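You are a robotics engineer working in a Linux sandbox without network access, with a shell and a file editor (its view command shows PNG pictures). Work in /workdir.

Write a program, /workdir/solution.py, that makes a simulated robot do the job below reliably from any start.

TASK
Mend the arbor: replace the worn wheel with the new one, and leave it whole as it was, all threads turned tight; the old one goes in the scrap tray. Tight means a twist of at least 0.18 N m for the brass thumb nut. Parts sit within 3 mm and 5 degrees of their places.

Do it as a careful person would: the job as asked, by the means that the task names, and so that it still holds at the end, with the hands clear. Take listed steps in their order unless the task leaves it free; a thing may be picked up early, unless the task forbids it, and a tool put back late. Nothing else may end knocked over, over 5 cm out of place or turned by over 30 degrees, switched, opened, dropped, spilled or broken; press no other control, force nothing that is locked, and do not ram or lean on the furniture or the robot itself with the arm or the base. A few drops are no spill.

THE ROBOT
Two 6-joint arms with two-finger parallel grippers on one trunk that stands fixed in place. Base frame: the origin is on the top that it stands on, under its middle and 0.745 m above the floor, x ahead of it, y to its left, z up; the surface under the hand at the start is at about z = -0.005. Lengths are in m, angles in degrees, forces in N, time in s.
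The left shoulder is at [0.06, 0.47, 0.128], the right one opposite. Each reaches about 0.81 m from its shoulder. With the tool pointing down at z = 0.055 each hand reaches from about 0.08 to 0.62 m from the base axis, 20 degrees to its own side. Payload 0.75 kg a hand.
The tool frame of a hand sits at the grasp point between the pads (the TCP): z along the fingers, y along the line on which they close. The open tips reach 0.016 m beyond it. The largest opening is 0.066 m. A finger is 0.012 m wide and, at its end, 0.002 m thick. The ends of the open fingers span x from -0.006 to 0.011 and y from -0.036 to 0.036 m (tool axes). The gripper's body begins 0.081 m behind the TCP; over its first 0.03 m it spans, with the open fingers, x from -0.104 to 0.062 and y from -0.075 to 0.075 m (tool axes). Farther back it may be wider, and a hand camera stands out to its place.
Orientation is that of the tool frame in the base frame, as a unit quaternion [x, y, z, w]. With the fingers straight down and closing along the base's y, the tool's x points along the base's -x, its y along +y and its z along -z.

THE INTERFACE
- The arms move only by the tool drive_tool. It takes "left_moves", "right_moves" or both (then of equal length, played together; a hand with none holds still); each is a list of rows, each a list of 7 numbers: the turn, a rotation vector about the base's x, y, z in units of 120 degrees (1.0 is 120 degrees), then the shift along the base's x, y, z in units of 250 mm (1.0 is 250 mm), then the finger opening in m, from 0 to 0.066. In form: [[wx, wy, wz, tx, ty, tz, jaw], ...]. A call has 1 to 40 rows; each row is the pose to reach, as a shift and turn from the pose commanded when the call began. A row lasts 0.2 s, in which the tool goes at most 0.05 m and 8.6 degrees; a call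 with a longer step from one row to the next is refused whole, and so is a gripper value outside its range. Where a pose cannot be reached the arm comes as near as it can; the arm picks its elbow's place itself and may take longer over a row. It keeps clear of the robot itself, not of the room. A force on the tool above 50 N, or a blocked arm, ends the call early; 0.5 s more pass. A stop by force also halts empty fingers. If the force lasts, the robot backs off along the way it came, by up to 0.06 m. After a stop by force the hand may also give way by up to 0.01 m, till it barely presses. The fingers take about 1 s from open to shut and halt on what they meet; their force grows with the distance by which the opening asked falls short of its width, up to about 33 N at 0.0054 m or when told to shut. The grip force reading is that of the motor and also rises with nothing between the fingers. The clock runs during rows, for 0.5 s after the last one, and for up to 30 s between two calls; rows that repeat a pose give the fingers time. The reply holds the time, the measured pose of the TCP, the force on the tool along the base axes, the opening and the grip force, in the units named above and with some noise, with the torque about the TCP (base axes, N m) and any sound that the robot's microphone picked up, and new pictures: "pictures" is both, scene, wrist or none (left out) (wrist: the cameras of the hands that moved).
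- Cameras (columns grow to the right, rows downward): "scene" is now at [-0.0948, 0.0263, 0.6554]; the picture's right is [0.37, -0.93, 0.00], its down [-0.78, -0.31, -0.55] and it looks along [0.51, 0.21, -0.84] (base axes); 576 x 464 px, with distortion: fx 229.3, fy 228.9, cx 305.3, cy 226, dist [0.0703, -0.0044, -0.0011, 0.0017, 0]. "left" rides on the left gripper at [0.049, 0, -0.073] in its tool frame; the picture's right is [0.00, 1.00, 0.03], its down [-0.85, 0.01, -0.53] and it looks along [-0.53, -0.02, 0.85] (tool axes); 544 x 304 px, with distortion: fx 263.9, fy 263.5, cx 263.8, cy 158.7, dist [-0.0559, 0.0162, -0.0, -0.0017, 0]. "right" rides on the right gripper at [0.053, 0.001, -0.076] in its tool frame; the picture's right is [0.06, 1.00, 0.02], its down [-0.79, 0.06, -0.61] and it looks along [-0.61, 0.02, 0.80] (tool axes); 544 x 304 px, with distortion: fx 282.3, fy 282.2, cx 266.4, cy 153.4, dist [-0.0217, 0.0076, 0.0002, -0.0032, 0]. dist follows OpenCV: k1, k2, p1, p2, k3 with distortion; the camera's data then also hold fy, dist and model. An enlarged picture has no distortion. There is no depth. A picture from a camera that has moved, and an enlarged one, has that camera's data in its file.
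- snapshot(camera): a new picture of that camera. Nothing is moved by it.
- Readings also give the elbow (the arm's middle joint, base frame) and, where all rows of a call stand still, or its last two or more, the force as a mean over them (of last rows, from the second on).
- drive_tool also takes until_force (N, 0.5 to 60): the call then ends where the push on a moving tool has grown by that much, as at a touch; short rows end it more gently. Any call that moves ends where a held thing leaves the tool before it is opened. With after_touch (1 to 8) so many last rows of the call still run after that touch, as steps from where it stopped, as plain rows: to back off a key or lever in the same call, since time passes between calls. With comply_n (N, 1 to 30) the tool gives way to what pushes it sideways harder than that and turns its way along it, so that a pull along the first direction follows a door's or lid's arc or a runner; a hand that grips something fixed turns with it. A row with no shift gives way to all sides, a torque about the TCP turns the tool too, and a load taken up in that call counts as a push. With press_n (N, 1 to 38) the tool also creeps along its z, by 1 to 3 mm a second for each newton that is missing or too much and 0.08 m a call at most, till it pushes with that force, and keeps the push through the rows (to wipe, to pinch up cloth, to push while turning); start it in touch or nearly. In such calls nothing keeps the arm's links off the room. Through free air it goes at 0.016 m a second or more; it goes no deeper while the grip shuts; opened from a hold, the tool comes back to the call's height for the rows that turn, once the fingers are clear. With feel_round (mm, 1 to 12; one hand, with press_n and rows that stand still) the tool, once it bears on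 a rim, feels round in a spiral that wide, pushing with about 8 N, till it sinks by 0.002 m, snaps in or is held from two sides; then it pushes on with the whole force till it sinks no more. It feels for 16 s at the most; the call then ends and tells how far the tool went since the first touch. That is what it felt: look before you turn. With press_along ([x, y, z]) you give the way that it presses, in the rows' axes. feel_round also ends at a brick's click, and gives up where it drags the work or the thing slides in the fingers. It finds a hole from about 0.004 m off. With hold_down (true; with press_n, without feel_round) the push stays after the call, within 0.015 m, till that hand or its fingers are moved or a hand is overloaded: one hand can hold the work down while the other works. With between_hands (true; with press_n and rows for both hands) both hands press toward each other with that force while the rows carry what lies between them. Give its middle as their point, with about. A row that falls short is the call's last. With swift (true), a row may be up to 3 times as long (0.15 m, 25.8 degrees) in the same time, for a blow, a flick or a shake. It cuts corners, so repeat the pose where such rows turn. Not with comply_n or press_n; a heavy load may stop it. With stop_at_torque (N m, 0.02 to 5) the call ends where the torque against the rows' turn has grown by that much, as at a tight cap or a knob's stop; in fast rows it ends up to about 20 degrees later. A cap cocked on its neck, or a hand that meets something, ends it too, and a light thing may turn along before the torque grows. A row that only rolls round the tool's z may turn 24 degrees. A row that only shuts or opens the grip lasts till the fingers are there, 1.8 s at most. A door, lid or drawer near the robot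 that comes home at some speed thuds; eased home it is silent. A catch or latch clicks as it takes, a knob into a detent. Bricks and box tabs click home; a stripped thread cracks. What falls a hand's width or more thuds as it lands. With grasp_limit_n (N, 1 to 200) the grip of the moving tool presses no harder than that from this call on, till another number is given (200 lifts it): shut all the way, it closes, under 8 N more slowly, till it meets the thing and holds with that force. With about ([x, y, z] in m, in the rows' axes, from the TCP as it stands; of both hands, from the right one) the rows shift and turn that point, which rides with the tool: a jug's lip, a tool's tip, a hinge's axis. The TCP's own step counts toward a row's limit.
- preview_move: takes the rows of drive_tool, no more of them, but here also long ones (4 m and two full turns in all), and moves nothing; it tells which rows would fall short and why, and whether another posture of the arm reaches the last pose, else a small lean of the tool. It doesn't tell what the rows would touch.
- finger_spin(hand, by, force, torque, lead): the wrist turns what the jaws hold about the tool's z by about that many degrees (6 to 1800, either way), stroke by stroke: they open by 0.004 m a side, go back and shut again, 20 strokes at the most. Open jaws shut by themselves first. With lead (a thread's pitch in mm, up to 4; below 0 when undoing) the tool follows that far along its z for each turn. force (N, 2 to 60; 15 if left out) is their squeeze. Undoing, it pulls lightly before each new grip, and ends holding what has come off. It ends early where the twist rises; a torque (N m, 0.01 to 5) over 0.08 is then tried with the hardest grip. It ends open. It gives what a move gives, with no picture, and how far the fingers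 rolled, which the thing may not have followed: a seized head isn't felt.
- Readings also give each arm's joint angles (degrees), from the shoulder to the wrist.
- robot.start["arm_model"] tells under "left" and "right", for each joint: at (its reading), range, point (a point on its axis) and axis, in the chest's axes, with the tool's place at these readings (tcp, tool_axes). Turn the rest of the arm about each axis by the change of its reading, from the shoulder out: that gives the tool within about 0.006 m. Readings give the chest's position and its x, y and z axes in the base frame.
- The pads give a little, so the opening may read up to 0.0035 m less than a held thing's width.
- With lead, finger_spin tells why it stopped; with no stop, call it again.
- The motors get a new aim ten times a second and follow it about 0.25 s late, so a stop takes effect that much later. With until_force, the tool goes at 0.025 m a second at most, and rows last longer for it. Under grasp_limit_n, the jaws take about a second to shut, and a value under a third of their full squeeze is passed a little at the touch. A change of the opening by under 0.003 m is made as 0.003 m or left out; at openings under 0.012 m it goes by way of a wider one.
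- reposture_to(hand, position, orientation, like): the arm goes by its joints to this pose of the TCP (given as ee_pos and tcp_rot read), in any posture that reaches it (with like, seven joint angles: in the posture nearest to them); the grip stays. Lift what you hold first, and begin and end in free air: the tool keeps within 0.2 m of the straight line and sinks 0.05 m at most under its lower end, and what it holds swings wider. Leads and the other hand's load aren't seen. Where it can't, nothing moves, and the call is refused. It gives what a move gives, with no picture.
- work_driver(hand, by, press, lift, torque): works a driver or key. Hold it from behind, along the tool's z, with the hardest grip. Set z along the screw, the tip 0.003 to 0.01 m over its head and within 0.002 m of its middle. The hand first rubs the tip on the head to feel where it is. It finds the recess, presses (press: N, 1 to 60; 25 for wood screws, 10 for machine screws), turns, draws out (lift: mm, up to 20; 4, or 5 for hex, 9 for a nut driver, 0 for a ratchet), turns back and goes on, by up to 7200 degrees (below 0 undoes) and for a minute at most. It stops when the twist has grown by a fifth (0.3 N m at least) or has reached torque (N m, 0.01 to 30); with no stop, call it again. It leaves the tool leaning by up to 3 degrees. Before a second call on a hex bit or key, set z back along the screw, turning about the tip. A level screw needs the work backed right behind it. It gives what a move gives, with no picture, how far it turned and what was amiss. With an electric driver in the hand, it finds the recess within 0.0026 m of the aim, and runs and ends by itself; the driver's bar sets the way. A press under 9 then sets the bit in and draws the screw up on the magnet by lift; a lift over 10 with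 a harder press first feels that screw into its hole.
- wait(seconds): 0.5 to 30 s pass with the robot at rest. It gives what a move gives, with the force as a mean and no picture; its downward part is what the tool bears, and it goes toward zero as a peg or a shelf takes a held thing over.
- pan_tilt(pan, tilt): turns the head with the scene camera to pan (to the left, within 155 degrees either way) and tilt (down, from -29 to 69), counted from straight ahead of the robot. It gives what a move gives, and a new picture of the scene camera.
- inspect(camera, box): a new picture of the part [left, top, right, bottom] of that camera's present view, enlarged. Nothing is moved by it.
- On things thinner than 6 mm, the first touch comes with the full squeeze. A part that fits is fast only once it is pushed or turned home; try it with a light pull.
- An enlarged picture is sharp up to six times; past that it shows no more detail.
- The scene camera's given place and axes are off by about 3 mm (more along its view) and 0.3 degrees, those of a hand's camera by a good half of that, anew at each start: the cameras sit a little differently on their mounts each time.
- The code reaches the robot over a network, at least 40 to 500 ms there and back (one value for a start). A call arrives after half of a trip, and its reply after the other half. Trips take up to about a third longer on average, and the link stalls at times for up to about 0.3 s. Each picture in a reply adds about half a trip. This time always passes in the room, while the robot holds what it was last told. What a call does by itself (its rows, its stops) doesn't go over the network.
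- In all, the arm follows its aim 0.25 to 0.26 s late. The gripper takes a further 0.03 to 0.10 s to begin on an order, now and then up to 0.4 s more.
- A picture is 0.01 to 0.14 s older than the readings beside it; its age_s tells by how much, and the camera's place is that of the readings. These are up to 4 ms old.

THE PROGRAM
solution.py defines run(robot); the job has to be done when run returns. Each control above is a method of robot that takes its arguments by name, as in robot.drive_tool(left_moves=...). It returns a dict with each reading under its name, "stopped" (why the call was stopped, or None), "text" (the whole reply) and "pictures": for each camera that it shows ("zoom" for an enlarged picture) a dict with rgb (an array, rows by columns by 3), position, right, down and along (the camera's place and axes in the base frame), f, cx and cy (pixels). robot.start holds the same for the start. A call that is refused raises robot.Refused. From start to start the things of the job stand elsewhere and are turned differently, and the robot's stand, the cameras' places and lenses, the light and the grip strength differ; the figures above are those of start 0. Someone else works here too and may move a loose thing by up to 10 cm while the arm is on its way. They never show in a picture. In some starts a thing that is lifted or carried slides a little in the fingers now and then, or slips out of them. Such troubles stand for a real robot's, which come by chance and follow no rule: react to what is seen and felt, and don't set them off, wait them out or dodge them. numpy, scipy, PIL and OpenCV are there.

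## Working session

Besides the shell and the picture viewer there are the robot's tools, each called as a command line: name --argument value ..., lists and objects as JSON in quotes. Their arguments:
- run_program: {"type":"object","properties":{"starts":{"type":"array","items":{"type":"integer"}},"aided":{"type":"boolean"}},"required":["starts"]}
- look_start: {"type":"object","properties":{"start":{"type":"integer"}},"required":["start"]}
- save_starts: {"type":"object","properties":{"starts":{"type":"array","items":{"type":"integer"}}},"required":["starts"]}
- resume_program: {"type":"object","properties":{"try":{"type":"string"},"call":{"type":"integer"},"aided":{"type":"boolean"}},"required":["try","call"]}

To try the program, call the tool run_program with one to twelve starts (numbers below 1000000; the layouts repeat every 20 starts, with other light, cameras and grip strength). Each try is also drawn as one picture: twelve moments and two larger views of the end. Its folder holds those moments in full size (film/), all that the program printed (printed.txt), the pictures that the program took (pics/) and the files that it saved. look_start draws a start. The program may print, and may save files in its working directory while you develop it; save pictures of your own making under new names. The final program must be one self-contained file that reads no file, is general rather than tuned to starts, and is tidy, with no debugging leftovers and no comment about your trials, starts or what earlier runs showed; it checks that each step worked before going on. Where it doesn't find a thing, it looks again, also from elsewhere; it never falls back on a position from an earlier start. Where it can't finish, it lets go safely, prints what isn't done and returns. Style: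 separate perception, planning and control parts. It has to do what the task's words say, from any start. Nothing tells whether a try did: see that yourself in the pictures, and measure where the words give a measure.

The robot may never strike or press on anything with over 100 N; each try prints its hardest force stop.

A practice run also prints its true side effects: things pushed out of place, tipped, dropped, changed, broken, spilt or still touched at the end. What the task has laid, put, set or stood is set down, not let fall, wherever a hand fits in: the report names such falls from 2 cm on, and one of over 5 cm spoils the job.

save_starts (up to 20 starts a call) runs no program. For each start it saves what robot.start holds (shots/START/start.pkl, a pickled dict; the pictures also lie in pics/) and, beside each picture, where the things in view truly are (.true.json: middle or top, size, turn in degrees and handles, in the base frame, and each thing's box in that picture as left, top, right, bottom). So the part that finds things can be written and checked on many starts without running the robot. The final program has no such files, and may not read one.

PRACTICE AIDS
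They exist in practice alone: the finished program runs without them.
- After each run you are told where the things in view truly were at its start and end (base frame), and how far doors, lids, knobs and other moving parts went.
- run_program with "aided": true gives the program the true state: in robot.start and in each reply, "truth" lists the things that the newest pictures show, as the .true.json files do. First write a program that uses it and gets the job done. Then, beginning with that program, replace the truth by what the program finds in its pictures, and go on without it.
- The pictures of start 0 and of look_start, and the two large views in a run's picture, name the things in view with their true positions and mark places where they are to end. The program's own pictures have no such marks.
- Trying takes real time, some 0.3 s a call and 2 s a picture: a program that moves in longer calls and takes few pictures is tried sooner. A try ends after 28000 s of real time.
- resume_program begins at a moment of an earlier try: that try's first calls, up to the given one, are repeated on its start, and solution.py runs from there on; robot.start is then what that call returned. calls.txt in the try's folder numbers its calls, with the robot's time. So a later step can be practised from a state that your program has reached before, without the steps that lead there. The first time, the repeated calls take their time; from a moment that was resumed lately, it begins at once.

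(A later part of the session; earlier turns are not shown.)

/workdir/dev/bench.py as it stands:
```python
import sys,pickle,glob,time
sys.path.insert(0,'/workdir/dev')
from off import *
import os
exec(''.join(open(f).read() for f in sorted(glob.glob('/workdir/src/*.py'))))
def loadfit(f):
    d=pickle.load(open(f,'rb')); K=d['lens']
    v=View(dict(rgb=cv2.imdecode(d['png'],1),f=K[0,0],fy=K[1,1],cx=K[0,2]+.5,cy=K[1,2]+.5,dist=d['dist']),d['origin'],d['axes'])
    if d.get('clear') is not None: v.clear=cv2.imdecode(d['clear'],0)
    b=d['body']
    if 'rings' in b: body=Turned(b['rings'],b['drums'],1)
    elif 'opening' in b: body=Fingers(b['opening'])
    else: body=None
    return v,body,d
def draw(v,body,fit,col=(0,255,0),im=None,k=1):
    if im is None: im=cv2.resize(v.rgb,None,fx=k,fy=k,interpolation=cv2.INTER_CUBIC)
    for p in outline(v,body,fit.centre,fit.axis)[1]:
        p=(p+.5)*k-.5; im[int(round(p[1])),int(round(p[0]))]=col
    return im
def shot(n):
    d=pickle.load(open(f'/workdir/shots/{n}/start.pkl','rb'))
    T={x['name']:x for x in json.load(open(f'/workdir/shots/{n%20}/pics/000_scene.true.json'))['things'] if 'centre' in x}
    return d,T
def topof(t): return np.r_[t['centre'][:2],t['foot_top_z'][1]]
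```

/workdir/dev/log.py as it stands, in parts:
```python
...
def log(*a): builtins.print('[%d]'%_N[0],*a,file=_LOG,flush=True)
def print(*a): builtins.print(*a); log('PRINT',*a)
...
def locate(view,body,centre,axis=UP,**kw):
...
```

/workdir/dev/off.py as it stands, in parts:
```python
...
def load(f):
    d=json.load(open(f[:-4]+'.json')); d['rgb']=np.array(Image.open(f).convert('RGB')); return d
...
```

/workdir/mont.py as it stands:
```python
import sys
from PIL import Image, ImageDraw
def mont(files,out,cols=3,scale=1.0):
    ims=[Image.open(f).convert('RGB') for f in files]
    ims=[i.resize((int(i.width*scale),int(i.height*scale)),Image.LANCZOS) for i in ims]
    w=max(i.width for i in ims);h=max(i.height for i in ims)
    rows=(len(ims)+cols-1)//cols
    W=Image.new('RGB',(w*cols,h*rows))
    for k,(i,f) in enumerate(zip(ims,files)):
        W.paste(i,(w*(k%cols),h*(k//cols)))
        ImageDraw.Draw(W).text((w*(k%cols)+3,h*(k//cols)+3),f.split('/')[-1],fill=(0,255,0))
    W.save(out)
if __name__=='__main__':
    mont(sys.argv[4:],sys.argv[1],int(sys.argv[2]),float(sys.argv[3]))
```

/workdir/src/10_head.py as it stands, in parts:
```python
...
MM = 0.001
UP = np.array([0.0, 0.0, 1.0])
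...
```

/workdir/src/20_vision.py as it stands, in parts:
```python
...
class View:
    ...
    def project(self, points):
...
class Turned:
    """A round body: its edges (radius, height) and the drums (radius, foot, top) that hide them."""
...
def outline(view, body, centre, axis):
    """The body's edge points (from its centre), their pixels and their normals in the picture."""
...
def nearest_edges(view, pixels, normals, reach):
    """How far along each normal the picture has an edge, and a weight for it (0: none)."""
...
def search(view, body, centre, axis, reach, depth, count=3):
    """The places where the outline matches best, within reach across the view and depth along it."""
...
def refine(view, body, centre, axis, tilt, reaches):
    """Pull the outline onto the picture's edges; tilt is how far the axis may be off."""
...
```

```bash
cd /workdir && grep -h "SEE flange" -B1 runs/018_start*/log.txt | cut -c1-200; python3 mont.py pics/flanges.png 3 0.75 $(for r in runs/018_start1 runs/018_start6; do grep "SEE flange" -B1 $r/log.txt | grep " fit " | awk -v r=$r '{printf "%s/fit%03d.jpg ", r, $3}'; done)
```

```text
[121] fit 20 at [248.3 150.8  97.4] off [-0.3 -0.8  1.1] tilt [-0.03 -0.06] sup 0.75
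[121]    SEE flange rel/s [-0.3 -0.8 10.2] local [-8.5 -1.1 41.2] [-0.8 -0.1] sup 0.75 ([0.244, 0.15, 0.093], 0, -85.0) ([0.244, 0.15, 0.06], 0, -85.0)
--
[130] fit 21 at [247.7 151.5 133.7] off [ 0.6 -1.1  0.9] tilt [ 0.84 -1.5 ] sup 0.87
[130]    SEE flange rel/s [-0.9 -0.  47.8] local [ 0.8 -0.1  8.1] [-1.1 -0.2] sup 0.87 ([0.243, 0.15, 0.13], 0, -85.0)
--
[135] fit 22 at [174.   60.7  43.8] off [ 0.4 -0.9  0.5] tilt [0.47 0.93] sup 0.79
[135]    SEE flange rel/s [-77.6 -94.4 -45.5] local [1.1 0.4 8.5] [0.8 0.4] sup 0.79 ([0.169, 0.06, 0.04], 1, -116.0)
--
[144] fit 23 at [173.3  62.9   7.2] off [-0.7 -0.1  0.4] tilt [ 0.   -0.02] sup 0.64
[144]    SEE flange rel/s [-78.3 -92.1 -83.6] local [ 0.1 -0.1 41.3] [0.2 0.1] sup 0.64 ([0.169, 0.063, 0.003], 0, -115.0)
--
[275] fit 43 at [173.6  62.    5.7] off [ 0.3 -1.  -1.4] tilt [ 0.01 -0.  ] sup 0.83
[275]    SEE flange rel/s [-77.9 -93.1 -85.1] local [-8.9  0.9 44.5] [-0.7 -0. ] sup 0.83 ([0.169, 0.063, 0.003], 0, -115.0) ([0.244, 0.149, 0.06], 0, -86.0)
--
[285] fit 44 at [172.   66.5  27.5] off [0.5 0.1 1.7] tilt [ 0.16 -0.31] sup 0.65
[285]    SEE flange rel/s [-79.6 -88.4 -62.5] local [2.1 0.5 7.3] [-0.3  0.2] sup 0.65 ([0.168, 0.066, 0.023], 0, -115.0) ([0.244, 0.149, 0.06], 0, -86.0)
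--
[289] fit 45 at [247.9 151.3 136.4] off [ 0.1 -0.3  0.6] tilt [ 0.68 -1.33] sup 0.86
[289]    SEE flange rel/s [-0.8 -0.2 50.6] local [ 1.7 -0.1  8.4] [-1.6  0.1] sup 0.86 ([0.243, 0.15, 0.132], 0, -84.0) ([0.244, 0.149, 0.06], 0, -86.0)
--
[307] fit 46 at [248.  151.9  98.6] off [-0.6  0.3  2.3] tilt [0.05 0.01] sup 0.73
[307]    SEE flange rel/s [-0.6  0.3 11.4] local [-9.4 -0.8 41.4] [-0.5  0. ] sup 0.73 ([0.244, 0.15, 0.093], 0, -84.0) ([0.244, 0.15, 0.06], 0, -86.0)
--
[130] fit 21 at [237.8 135.5 108.5] off [-0.3  0.2  1.5] tilt [-0.05 -0.  ] sup 0.84
[130]    SEE flange rel/s [-0.3  0.2 10.5] local [-12.2  -0.6  39.7] [-0.1  0.1] sup 0.84 ([0.235, 0.136, 0.102], 0, -81.0) ([0.235, 0.136, 0.066], 0, -81.0)
--
[138] fit 22 at [238.1 135.3 146. ] off [ 0.5 -0.8 -0.6] tilt [-0.09  1.17] sup 0.81
[138]    SEE flange rel/s [-0.   0.  46.4] local [1.1 0.1 9.6] [1.6 0.3] sup 0.81 ([0.235, 0.136, 0.141], 1, -80.0) ([0.235, 0.136, 0.066], 0, -81.0)
--
[143] fit 23 at [170.7  43.6  45.9] off [1.1 0.3 0. ] tilt [0.5  0.62] sup 0.77
[143]    SEE flange rel/s [-64.5 -87.6 -49.4] local [0.9 0.1 9. ] [-1.   0.3] sup 0.77 ([0.167, 0.043, 0.041], 1, -8.0)
--
[153] fit 24 at [167.7  41.9   7.9] off [ 0.1 -1.  -0.7] tilt [-0.   -0.05] sup 0.79
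[153]    SEE flange rel/s [-67.4 -89.3 -85.7] local [ 0.4 -1.8 43.2] [ 0.1 -0.4] sup 0.79 ([0.164, 0.042, 0.004], 0, -8.0)
--
[285] fit 44 at [167.4  43.4   9. ] off [-0.4  1.5  1.1] tilt [-0.01  0.03] sup 0.75
[285]    SEE flange rel/s [-67.7 -87.8 -84.7] local [-8.4 -3.  41.7] [-0.5  0.2] sup 0.75 ([0.164, 0.042, 0.004], 0, -8.0) ([0.235, 0.136, 0.066], 0, -82.0)
--
[291] fit 45 at [167.3  43.1  24.6] off [ 0.2  0.2 -1.6] tilt [0.24 0.6 ] sup 0.69
[291]    SEE flange rel/s [-67.8 -88.1 -69.8] local [ 2.2  0.1 10.6] [ 1.3 -0.2] sup 0.69 ([0.164, 0.042, 0.021], 1, -8.0) ([0.235, 0.136, 0.066], 0, -82.0)
--
[295] fit 46 at [238.3 135.6 153.2] off [-0.2 -0.2 -0.9] tilt [-0.15 -1.19] sup 0.83
[295]    SEE flange rel/s [ 0.2  0.4 53.2] local [ 1.9 -0.3  9.9] [-1.6 -0.4] sup 0.83 ([0.235, 0.137, 0.147], 1, 30.0) ([0.235, 0.136, 0.066], 0, -82.0)
--
[310] fit 47 at [238.2 135.4 109.7] off [0.  0.1 2.8] tilt [0.05 0.03] sup 0.75
[310]    SEE flange rel/s [ 0.   0.1 11.6] local [-9.9 -1.  40.5] [-0.5 -0.1] sup 0.75 ([0.235, 0.136, 0.102], 0, 30.0) ([0.235, 0.136, 0.066], 0, -82.0)
```

View /workdir/pics/flanges.png

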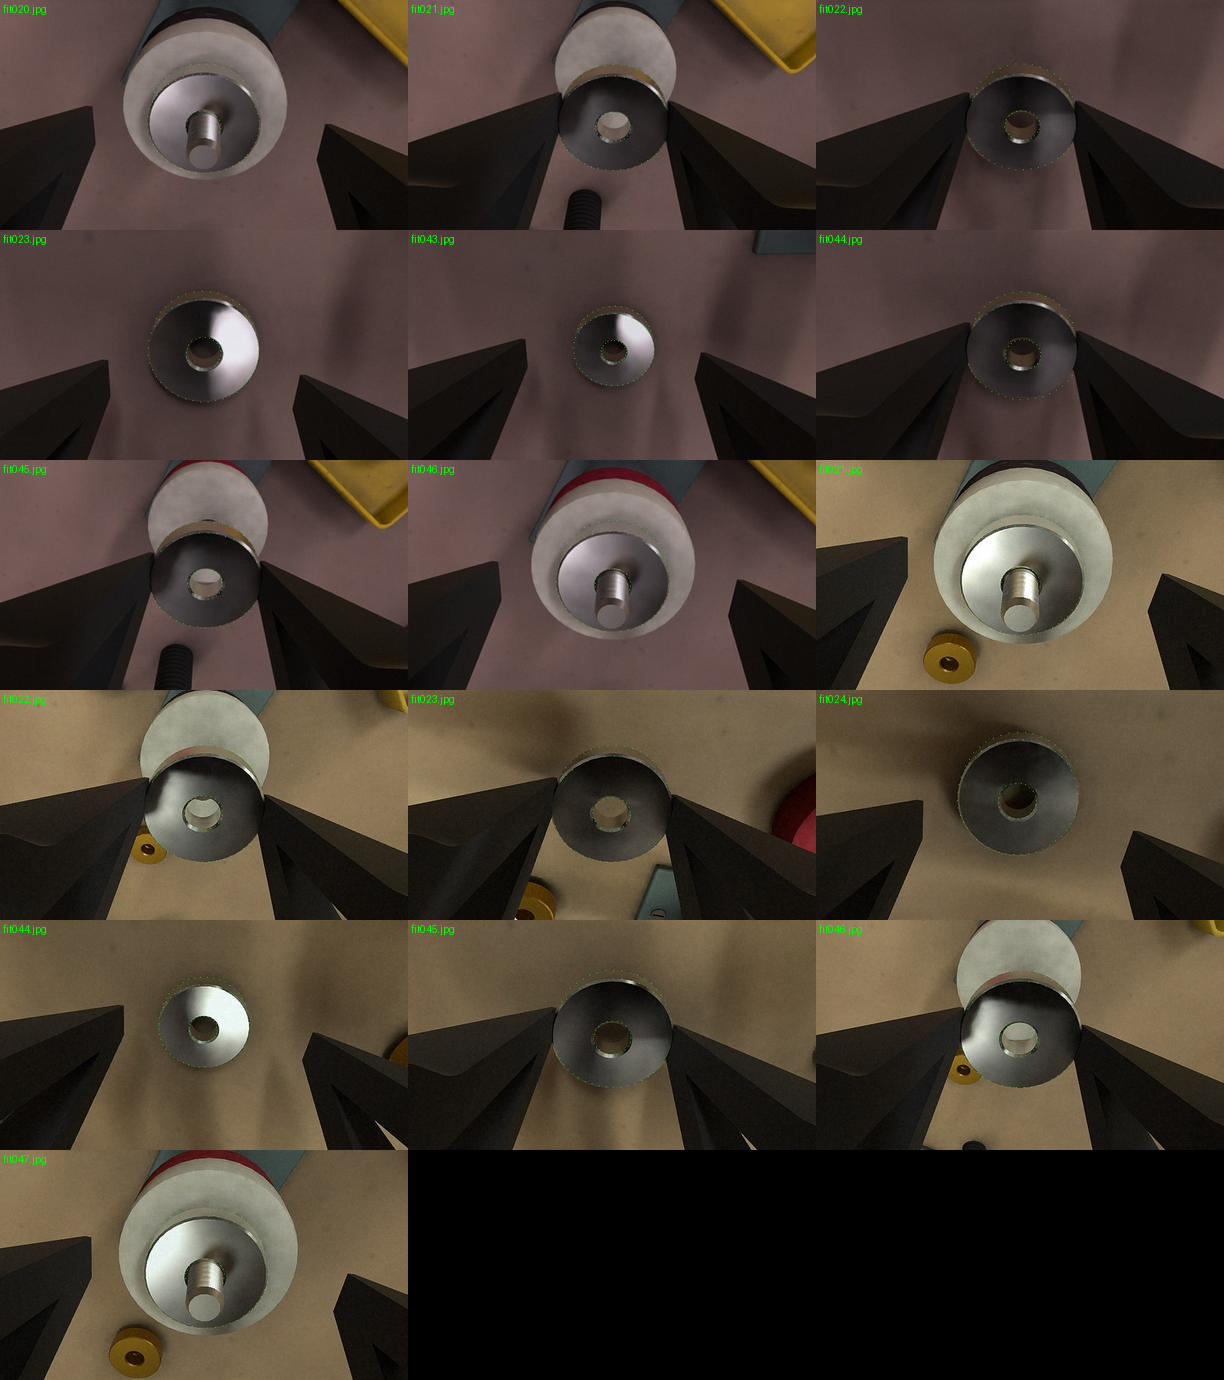

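```bash
cd /workdir && cat > /tmp/a.py <<'E'
exec(open('/workdir/dev/bench.py').read())
ims=[]
for f in ['018_start1/fit021','018_start6/fit022','018_start6/fit046','018_start6/fit021','018_start6/fit023','018_start1/fit023']:
    v,b,d=loadfit('/workdir/runs/'+f+'.pkl'); c=v.project(d['fit']['centre']).astype(int)
    im=cv2.copyMakeBorder(v.rgb,100,100,100,100,0)[c[1]:c[1]+200,c[0]:c[0]+200]
    ims.append(cv2.resize((255*(im/255)**0.6).astype(np.uint8),None,fx=2.4,fy=2.4,interpolation=cv2.INTER_CUBIC))
cv2.imwrite('/workdir/pics/fl2.png',np.vstack([np.hstack(ims[:3]),np.hstack(ims[3:])])[...,::-1])
E
python3 /tmp/a.py; cat dev/off.py | head -40; grep -h CAL runs/01[78]*/log.txt; python3 - <<'E'
import json
for n in (1,6):
    for x in json.load(open(f'/workdir/shots/{n}/pics/000_scene.true.json'))['things']:
        if 'centre' in x: print(n,x['name'],x['centre'],x.get('size'),x.get('foot_top_z'))
E
```

```text
import json,pickle,glob,numpy as np
from PIL import Image
np.set_printoptions(precision=4,suppress=True,linewidth=200)
def load(f):
    d=json.load(open(f[:-4]+'.json')); d['rgb']=np.array(Image.open(f).convert('RGB')); return d
def tile(ims,out,cols=3):
    w=max(i.shape[1] for i in ims);h=max(i.shape[0] for i in ims); rows=(len(ims)+cols-1)//cols
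    W=np.zeros((h*rows,w*cols,3),np.uint8)
    for k,i in enumerate(ims): W[h*(k//cols):h*(k//cols)+i.shape[0],w*(k%cols):w*(k%cols)+i.shape[1]]=i
    Image.fromarray(W).save(out)
[17] CAL 0.9587625492047683 [248.3 152.   87.7] [ 1.034  -0.0984  0.8159 -4.6789 -1.7346  1.0154] [ 0.3 -4.  -2.1]
[17] CAL 0.9622779244890758 [248.6 151.5  87.6] [ 1.075   0.1275  0.4873 -4.6776 -1.6951  1.1083] [-0.3 -2.9 -2.1]
[17] CAL 1.0456159223353363 [238.1 135.2  97.5] [ 1.4913 -0.1447 -0.3826 -2.5793 -2.5719  1.2523] [-2.7  0.2 -2.4]
1 new wheel [0.115, 0.278, 0.007] [0.054, 0.054, 0.017] [-0.001, 0.016]
1 felt wheel [0.244, 0.149, 0.08] [0.054, 0.054, 0.017] [0.071, 0.089]
1 clamping flange [0.244, 0.149, 0.093] [0.035, 0.035, 0.009] [0.089, 0.098]
1 brass thumb nut [0.244, 0.149, 0.109] [0.031, 0.031, 0.015] [0.101, 0.116]
1 worn wheel [0.244, 0.149, 0.063] [0.054, 0.054, 0.017] [0.054, 0.071]
1 gear shifter [0.32, -0.414, 0.006] [0.091, 0.033, 0.015] [-0.001, 0.013]
1 brass bell [0.427, -0.399, 0.019] [0.038, 0.058, 0.041] [-0.001, 0.04]
1 blue bar end [0.235, -0.329, 0.011] [0.143, 0.034, 0.025] [-0.002, 0.024]
1 lock ring [0.328, -0.315, 0.004] [0.033, 0.033, 0.011] [-0.001, 0.009]
1 scrap tray [0.305, 0.254, 0.011] [0.111, 0.111, 0.024] [-0.001, 0.023]
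1 arbor leaflet [0.545, 0.285, 0.128] [0.41, 0.188, 0.259] [-0.001, 0.257]
1 brake lever [0.409, -0.199, 0.053] [0.091, 0.033, 0.109] [-0.001, 0.108]
1 lock ring [0.333, -0.188, 0.004] [0.033, 0.033, 0.011] [-0.001, 0.009]
1 handlebar leaflet [0.594, -0.245, 0.128] [0.41, 0.188, 0.259] [-0.001, 0.257]
6 new wheel [0.156, 0.152, 0.008] [0.059, 0.059, 0.019] [-0.001, 0.018]
6 felt wheel [0.235, 0.136, 0.088] [0.059, 0.059, 0.019] [0.078, 0.097]
6 clamping flange [0.235, 0.136, 0.102] [0.038, 0.038, 0.01] [0.097, 0.107]
6 brass thumb nut [0.235, 0.136, 0.116] [0.034, 0.034, 0.017] [0.107, 0.124]
6 worn wheel [0.235, 0.136, 0.069] [0.059, 0.059, 0.019] [0.059, 0.078]
6 arbor leaflet [0.485, 0.402, 0.13] [0.413, 0.19, 0.261] [-0.001, 0.26]
6 scrap tray [0.296, 0.287, 0.013] [0.112, 0.112, 0.028] [-0.001, 0.027]
6 gear shifter [0.354, -0.465, 0.005] [0.081, 0.03, 0.013] [-0.001, 0.012]
6 blue bar end [0.214, -0.356, 0.01] [0.127, 0.031, 0.022] [-0.002, 0.022]
6 brass bell [0.412, -0.36, 0.017] [0.033, 0.052, 0.036] [-0.001, 0.035]
6 lock ring [0.264, -0.328, 0.004] [0.03, 0.03, 0.009] [-0.001, 0.008]
6 lock ring [0.275, -0.263, 0.004] [0.03, 0.03, 0.009] [-0.001, 0.008]
6 brake lever [0.457, -0.25, 0.048] [0.081, 0.029, 0.097] [-0.001, 0.096]
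6 handlebar leaflet [0.607, -0.238, 0.13] [0.413, 0.19, 0.261] [-0.001, 0.26]
```

View /workdir/pics/fl2.png

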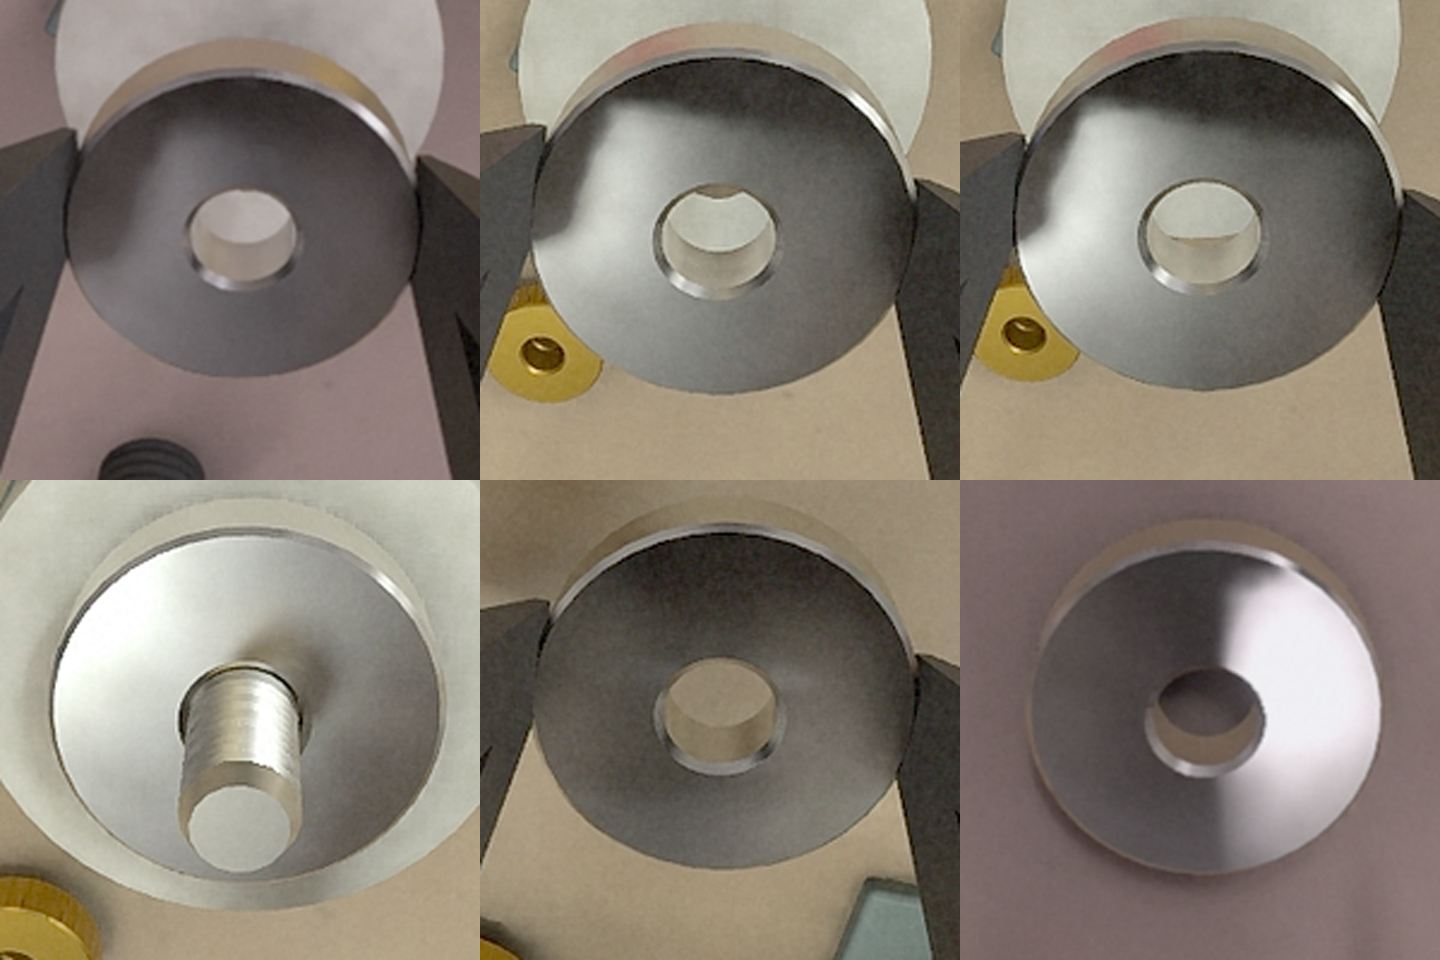

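```bash
cd /workdir && cat > dev/rings.py <<'E'
exec(open('/workdir/dev/bench.py').read())
import re
def cases(name,runs):
    out=[]
    for r in runs:
        L=open(r+'/log.txt').read().split('\n'); s=[float(l.split()[2]) for l in L if ' CAL ' in l][0]
        for a,b in zip(L,L[1:]):
            if 'SEE '+name in b and ' fit ' in a:
                v,body,d=loadfit('%s/fit%03d.pkl'%(r,int(a.split()[2]))); out.append((v,body,d,s,b))
    return out
def sharp(v,body,fit):
    _,px,n=outline(v,body,fit.centre,fit.axis); o,w=nearest_edges(v,px,n,2); return np.mean((w>0)*np.exp(-o**2/0.5))
def trial(C,rings,verbose=False):
    res=[]
    for v,body,d,s,line in C:
        b=Turned(np.array(rings)*MM*s,body.drums,1)
        fit=locate(v,b,d['centre'],d['axis'],**d['kw']) if verbose else refine(v,b,d.get('better',d['fit']['centre']),UP,d['kw']['tilt'],(3,2,2,2))
        if verbose:
            d['better']=fit.centre
            rel=np.array([float(x) for x in re.search(r'rel/s \[(.*?)\]',line)[1].split()])+(fit.centre-d['fit']['centre'])/s/MM
            print(np.round(rel,1),np.round(np.degrees(fit.axis[:2]),1),'%.2f %.2f'%(fit.support,sharp(v,b,fit)))
        res.append((fit.support,sharp(v,b,fit)))
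    return np.mean(res,0)
def climb(C,make,x,steps=(0.2,0.1)):
    x=np.array(x,float); trial(C,make(*x),True); best=trial(C,make(*x))[1]
    for st in steps:
        better=True
        while better:
            better=False
            for i in range(len(x)):
                for sg in (1,-1):
                    y=x.copy(); y[i]+=sg*st; sc=trial(C,make(*y))[1]
                    if sc>best: best,x,better=sc,y,True
    print(x,best); trial(C,make(*x),True)
E
cat > /tmp/a.py <<'E'
exec(open('/workdir/dev/rings.py').read())
R=glob.glob('/workdir/runs/018_start*')
C=cases('flange',R)
climb(C,lambda a,c,b,e:[(a,0),(18,-c),(b,0),(b-e,-e)],[17.3,0.7,6.1,0.8])
C=cases('thumb nut',R)[::3]
climb(C,lambda a,h,r,b:[(a,0),(r,-h),(b,0)],[15.5,10.5,16.05,6])
E
time python3 /tmp/a.py
python3 - <<'E'
import json,numpy as np
for n in range(20):
    T={x['name']:x for x in json.load(open(f'/workdir/shots/{n}/pics/000_scene.true.json'))['things'] if 'centre' in x}
    try: print(n,T['felt wheel']['size'],T['felt wheel']['foot_top_z'],T['clamping flange']['size'],T['clamping flange']['foot_top_z'],T['brass thumb nut']['size'],T['brass thumb nut']['foot_top_z'],T['new wheel']['foot_top_z'])
    except KeyError as e: print(n,e)
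E
```

```text
[-0.2  0.6 11.2] [0. 0.] 0.90 0.68
[-0.3 -0.1 47. ] [-0.2 -0.1] 0.87 0.78
[-64.8 -88.  -49. ] [-0.2 -0.6] 0.88 0.72
[-67.8 -89.1 -84.6] [0. 0.] 0.89 0.74
[-67.4 -87.8 -84.3] [ 0. -0.] 0.84 0.67
[-68.  -88.  -68.8] [ 0.3 -0.3] 0.85 0.77
[ 0.   0.9 53.6] [-0.4  0.5] 0.90 0.79
[ 0.3 -0.2 11.2] [0. 0.] 0.85 0.63
[-0.4 -0.  11.3] [ 0. -0.] 0.86 0.59
[-1.   0.5 48.1] [0.4 0.2] 0.86 0.76
[-78.  -94.1 -44.4] [0.4 0.2] 0.81 0.70
[-78.1 -91.5 -82.5] [ 0. -0.] 0.75 0.57
[-78.1 -91.6 -82.2] [ 0. -0.] 0.77 0.58
[-80.  -88.3 -63.2] [ 0.4 -0.1] 0.83 0.73
[-0.9  0.3 51. ] [0.2 0.2] 0.88 0.76
[-0.3  0.2 11.3] [ 0. -0.] 0.85 0.59
[17.5  1.1  6.1  0.8] 0.7446041380610318
[-0.   0.3 10.5] [-0. -0.] 0.92 0.72
[-0.1 -0.3 46.6] [-0.6 -0.5] 0.88 0.86
[-64.5 -87.9 -49.5] [-0.2 -0.5] 0.87 0.77
[-67.5 -88.9 -85.5] [ 0. -0.] 0.92 0.84
[-67.5 -88.3 -85.2] [ 0. -0.] 0.82 0.77
[-68.  -88.2 -69.3] [-0.1 -0.5] 0.85 0.80
[ 0.2  0.7 53.1] [-0.8  0.1] 0.90 0.87
[ 0.5 -0.5 10.4] [-0.  0.] 0.85 0.70
[-0.1 -0.4 10.4] [-0. -0.] 0.82 0.68
[-0.9  0.3 47.7] [ 0.3 -0.4] 0.87 0.76
[-78.  -94.4 -44.9] [ 0.1 -0. ] 0.81 0.69
[-78.  -92.  -83.6] [ 0. -0.] 0.78 0.65
[-78.1 -92.  -82.8] [ 0. -0.] 0.78 0.63
[-80.  -88.6 -63.6] [ 0.4 -0.3] 0.85 0.74
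[-0.8  0.1 50.6] [ 0.2 -0.2] 0.89 0.75
[-0.  -0.3 10.3] [-0. -0.] 0.83 0.68
[-0.3  0.3 27.6] [ 0. -0.] 0.97 0.66
[ 0.5 -0.7 31. ] [ 0. -0.] 0.96 0.69
[ 0.4 -0.5 35. ] [0. 0.] 0.96 0.72
[-0.5 -0.2 35.8] [ 0. -0.] 0.97 0.65
[  24.8 -105.6  -77.9] [-0.  0.] 0.81 0.52
[-0.7  1.5 57.8] [ 0.5 -0.6] 0.93 0.70
[ 1.6 -0.6 34.1] [-0. -0.] 0.94 0.72
[ 1.  -0.4 30.3] [-0.  0.] 0.93 0.66
[ 0.8 -0.2 26.8] [-0.  0.] 0.92 0.68
[ 0.5  0.  27.1] [-0.  0.] 0.96 0.67
[ 0.5 -0.1 27.1] [-0.  0.] 0.93 0.65
[ 0.4  0.  27.1] [-0.  0.] 0.96 0.65
[-0.6 -1.1 32.4] [0. 0.] 0.97 0.81
[ 0.2 -0.6 36.6] [0. 0.] 0.96 0.77
[ 0.1  0.5 38. ] [ 0. -0.] 0.93 0.68
[-113.6   23.8  -76.3] [-0. -0.] 0.97 0.73
[ 1.5 -2.4 60.5] [ 0.3 -0.4] 0.89 0.73
[-1.   0.9 35.8] [-0.  0.] 0.86 0.54
[ 0.1 -2.1 32.3] [-0. -0.] 0.86 0.66
[-0.4  0.2 28.2] [-0.  0.] 0.91 0.52
[15.5  10.8  16.05  6.2 ] 0.7835200161284803
[-0.1  0.1 26.9] [-0.1  0. ] 0.96 0.80
[ 0.5 -0.5 30.5] [ 0. -0.] 0.96 0.81
[ 0.4 -0.3 34.4] [-0. -0.] 0.96 0.82
[-0.3 -0.4 35.1] [-0.1  0. ] 0.94 0.80
[  24.7 -105.6  -78. ] [-0.  0.] 0.83 0.76
[-0.5  1.4 57.2] [-0.  -0.2] 0.94 0.83
[ 1.5 -0.6 33.8] [ 0. -0.] 0.94 0.70
[ 0.8 -0.4 29.8] [ 0. -0.] 0.91 0.77
[ 0.8 -0.1 26.6] [-0. -0.] 0.94 0.87
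[ 0.5  0.2 26.6] [-0.  0.] 0.95 0.79
[ 0.5  0.1 26.6] [-0.  0.] 0.94 0.80
[ 0.4  0.2 26.6] [-0.  0.] 0.96 0.82
[-0.6 -0.9 32. ] [ 0. -0.] 0.95 0.80
[ 0.2 -0.4 36.1] [ 0. -0.] 0.97 0.82
[ 0.3  0.2 37.1] [-0. -0.] 0.91 0.76
[-113.5   23.7  -76.5] [ 0. -0.] 0.97 0.86
[ 1.6 -2.6 60.1] [ 0.1 -0. ] 0.93 0.80
[-1.3  1.  35.5] [-0.  0.] 0.88 0.67
[-0.1 -2.  31.8] [-0. -0.] 0.84 0.71
[-0.6  0.4 27.7] [-0.  0.] 0.90 0.68
0 [0.06, 0.06, 0.019] [0.076, 0.095] [0.039, 0.039, 0.01] [0.095, 0.105] [0.035, 0.035, 0.017] [0.106, 0.123] [-0.005, 0.015]
1 [0.054, 0.054, 0.017] [0.071, 0.089] [0.035, 0.035, 0.009] [0.089, 0.098] [0.031, 0.031, 0.015] [0.101, 0.116] [-0.001, 0.016]
2 [0.056, 0.056, 0.018] [0.072, 0.09] [0.036, 0.036, 0.009] [0.09, 0.099] [0.032, 0.032, 0.016] [0.102, 0.118] [-0.004, 0.015]
3 [0.052, 0.052, 0.017] [0.063, 0.08] [0.033, 0.033, 0.008] [0.08, 0.088] [0.03, 0.03, 0.015] [0.091, 0.106] [-0.006, 0.01]
4 [0.058, 0.058, 0.019] [0.07, 0.089] [0.037, 0.037, 0.009] [0.089, 0.098] [0.033, 0.033, 0.017] [0.1, 0.117] [-0.007, 0.011]
5 [0.06, 0.06, 0.019] [0.074, 0.093] [0.039, 0.039, 0.01] [0.093, 0.103] [0.034, 0.034, 0.017] [0.107, 0.124] [-0.007, 0.013]
6 [0.059, 0.059, 0.019] [0.078, 0.097] [0.038, 0.038, 0.01] [0.097, 0.107] [0.034, 0.034, 0.017] [0.107, 0.124] [-0.001, 0.018]
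7 [0.052, 0.052, 0.017] [0.064, 0.081] [0.034, 0.034, 0.008] [0.081, 0.089] [0.03, 0.03, 0.015] [0.092, 0.107] [-0.006, 0.011]
8 [0.057, 0.057, 0.018] [0.071, 0.089] [0.037, 0.037, 0.009] [0.089, 0.098] [0.033, 0.033, 0.016] [0.099, 0.116] [-0.006, 0.012]
9 [0.058, 0.058, 0.019] [0.073, 0.091] [0.037, 0.037, 0.009] [0.091, 0.101] [0.033, 0.033, 0.017] [0.103, 0.12] [-0.005, 0.013]
10 [0.054, 0.054, 0.017] [0.064, 0.081] [0.035, 0.035, 0.009] [0.081, 0.089] [0.031, 0.031, 0.015] [0.091, 0.107] [-0.009, 0.009]
11 [0.057, 0.057, 0.018] [0.069, 0.088] [0.037, 0.037, 0.009] [0.088, 0.097] [0.033, 0.033, 0.016] [0.098, 0.114] [-0.007, 0.011]
12 [0.052, 0.052, 0.017] [0.069, 0.085] [0.034, 0.034, 0.008] [0.085, 0.094] [0.03, 0.03, 0.015] [0.097, 0.112] [-0.001, 0.016]
13 [0.053, 0.053, 0.017] [0.065, 0.082] [0.034, 0.034, 0.008] [0.082, 0.091] [0.03, 0.03, 0.015] [0.094, 0.109] [-0.005, 0.012]
14 [0.053, 0.053, 0.017] [0.063, 0.08] [0.034, 0.034, 0.009] [0.08, 0.089] [0.031, 0.031, 0.015] [0.089, 0.105] [-0.008, 0.009]
15 [0.056, 0.056, 0.018] [0.067, 0.085] [0.036, 0.036, 0.009] [0.085, 0.094] [0.032, 0.032, 0.016] [0.094, 0.11] [-0.008, 0.01]
16 [0.059, 0.059, 0.019] [0.078, 0.096] [0.038, 0.038, 0.009] [0.096, 0.106] [0.033, 0.033, 0.017] [0.108, 0.125] [-0.001, 0.018]
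17 [0.053, 0.053, 0.017] [0.07, 0.087] [0.034, 0.034, 0.008] [0.087, 0.095] [0.03, 0.03, 0.015] [0.097, 0.112] [-0.001, 0.016]
18 [0.055, 0.055, 0.018] [0.064, 0.082] [0.036, 0.036, 0.009] [0.082, 0.091] [0.032, 0.032, 0.016] [0.094, 0.11] [-0.01, 0.008]
19 [0.056, 0.056, 0.018] [0.067, 0.085] [0.036, 0.036, 0.009] [0.085, 0.094] [0.032, 0.032, 0.016] [0.095, 0.111] [-0.008, 0.01]
real	0m11.201s
user	0m11.048s
sys	0m0.332s
```

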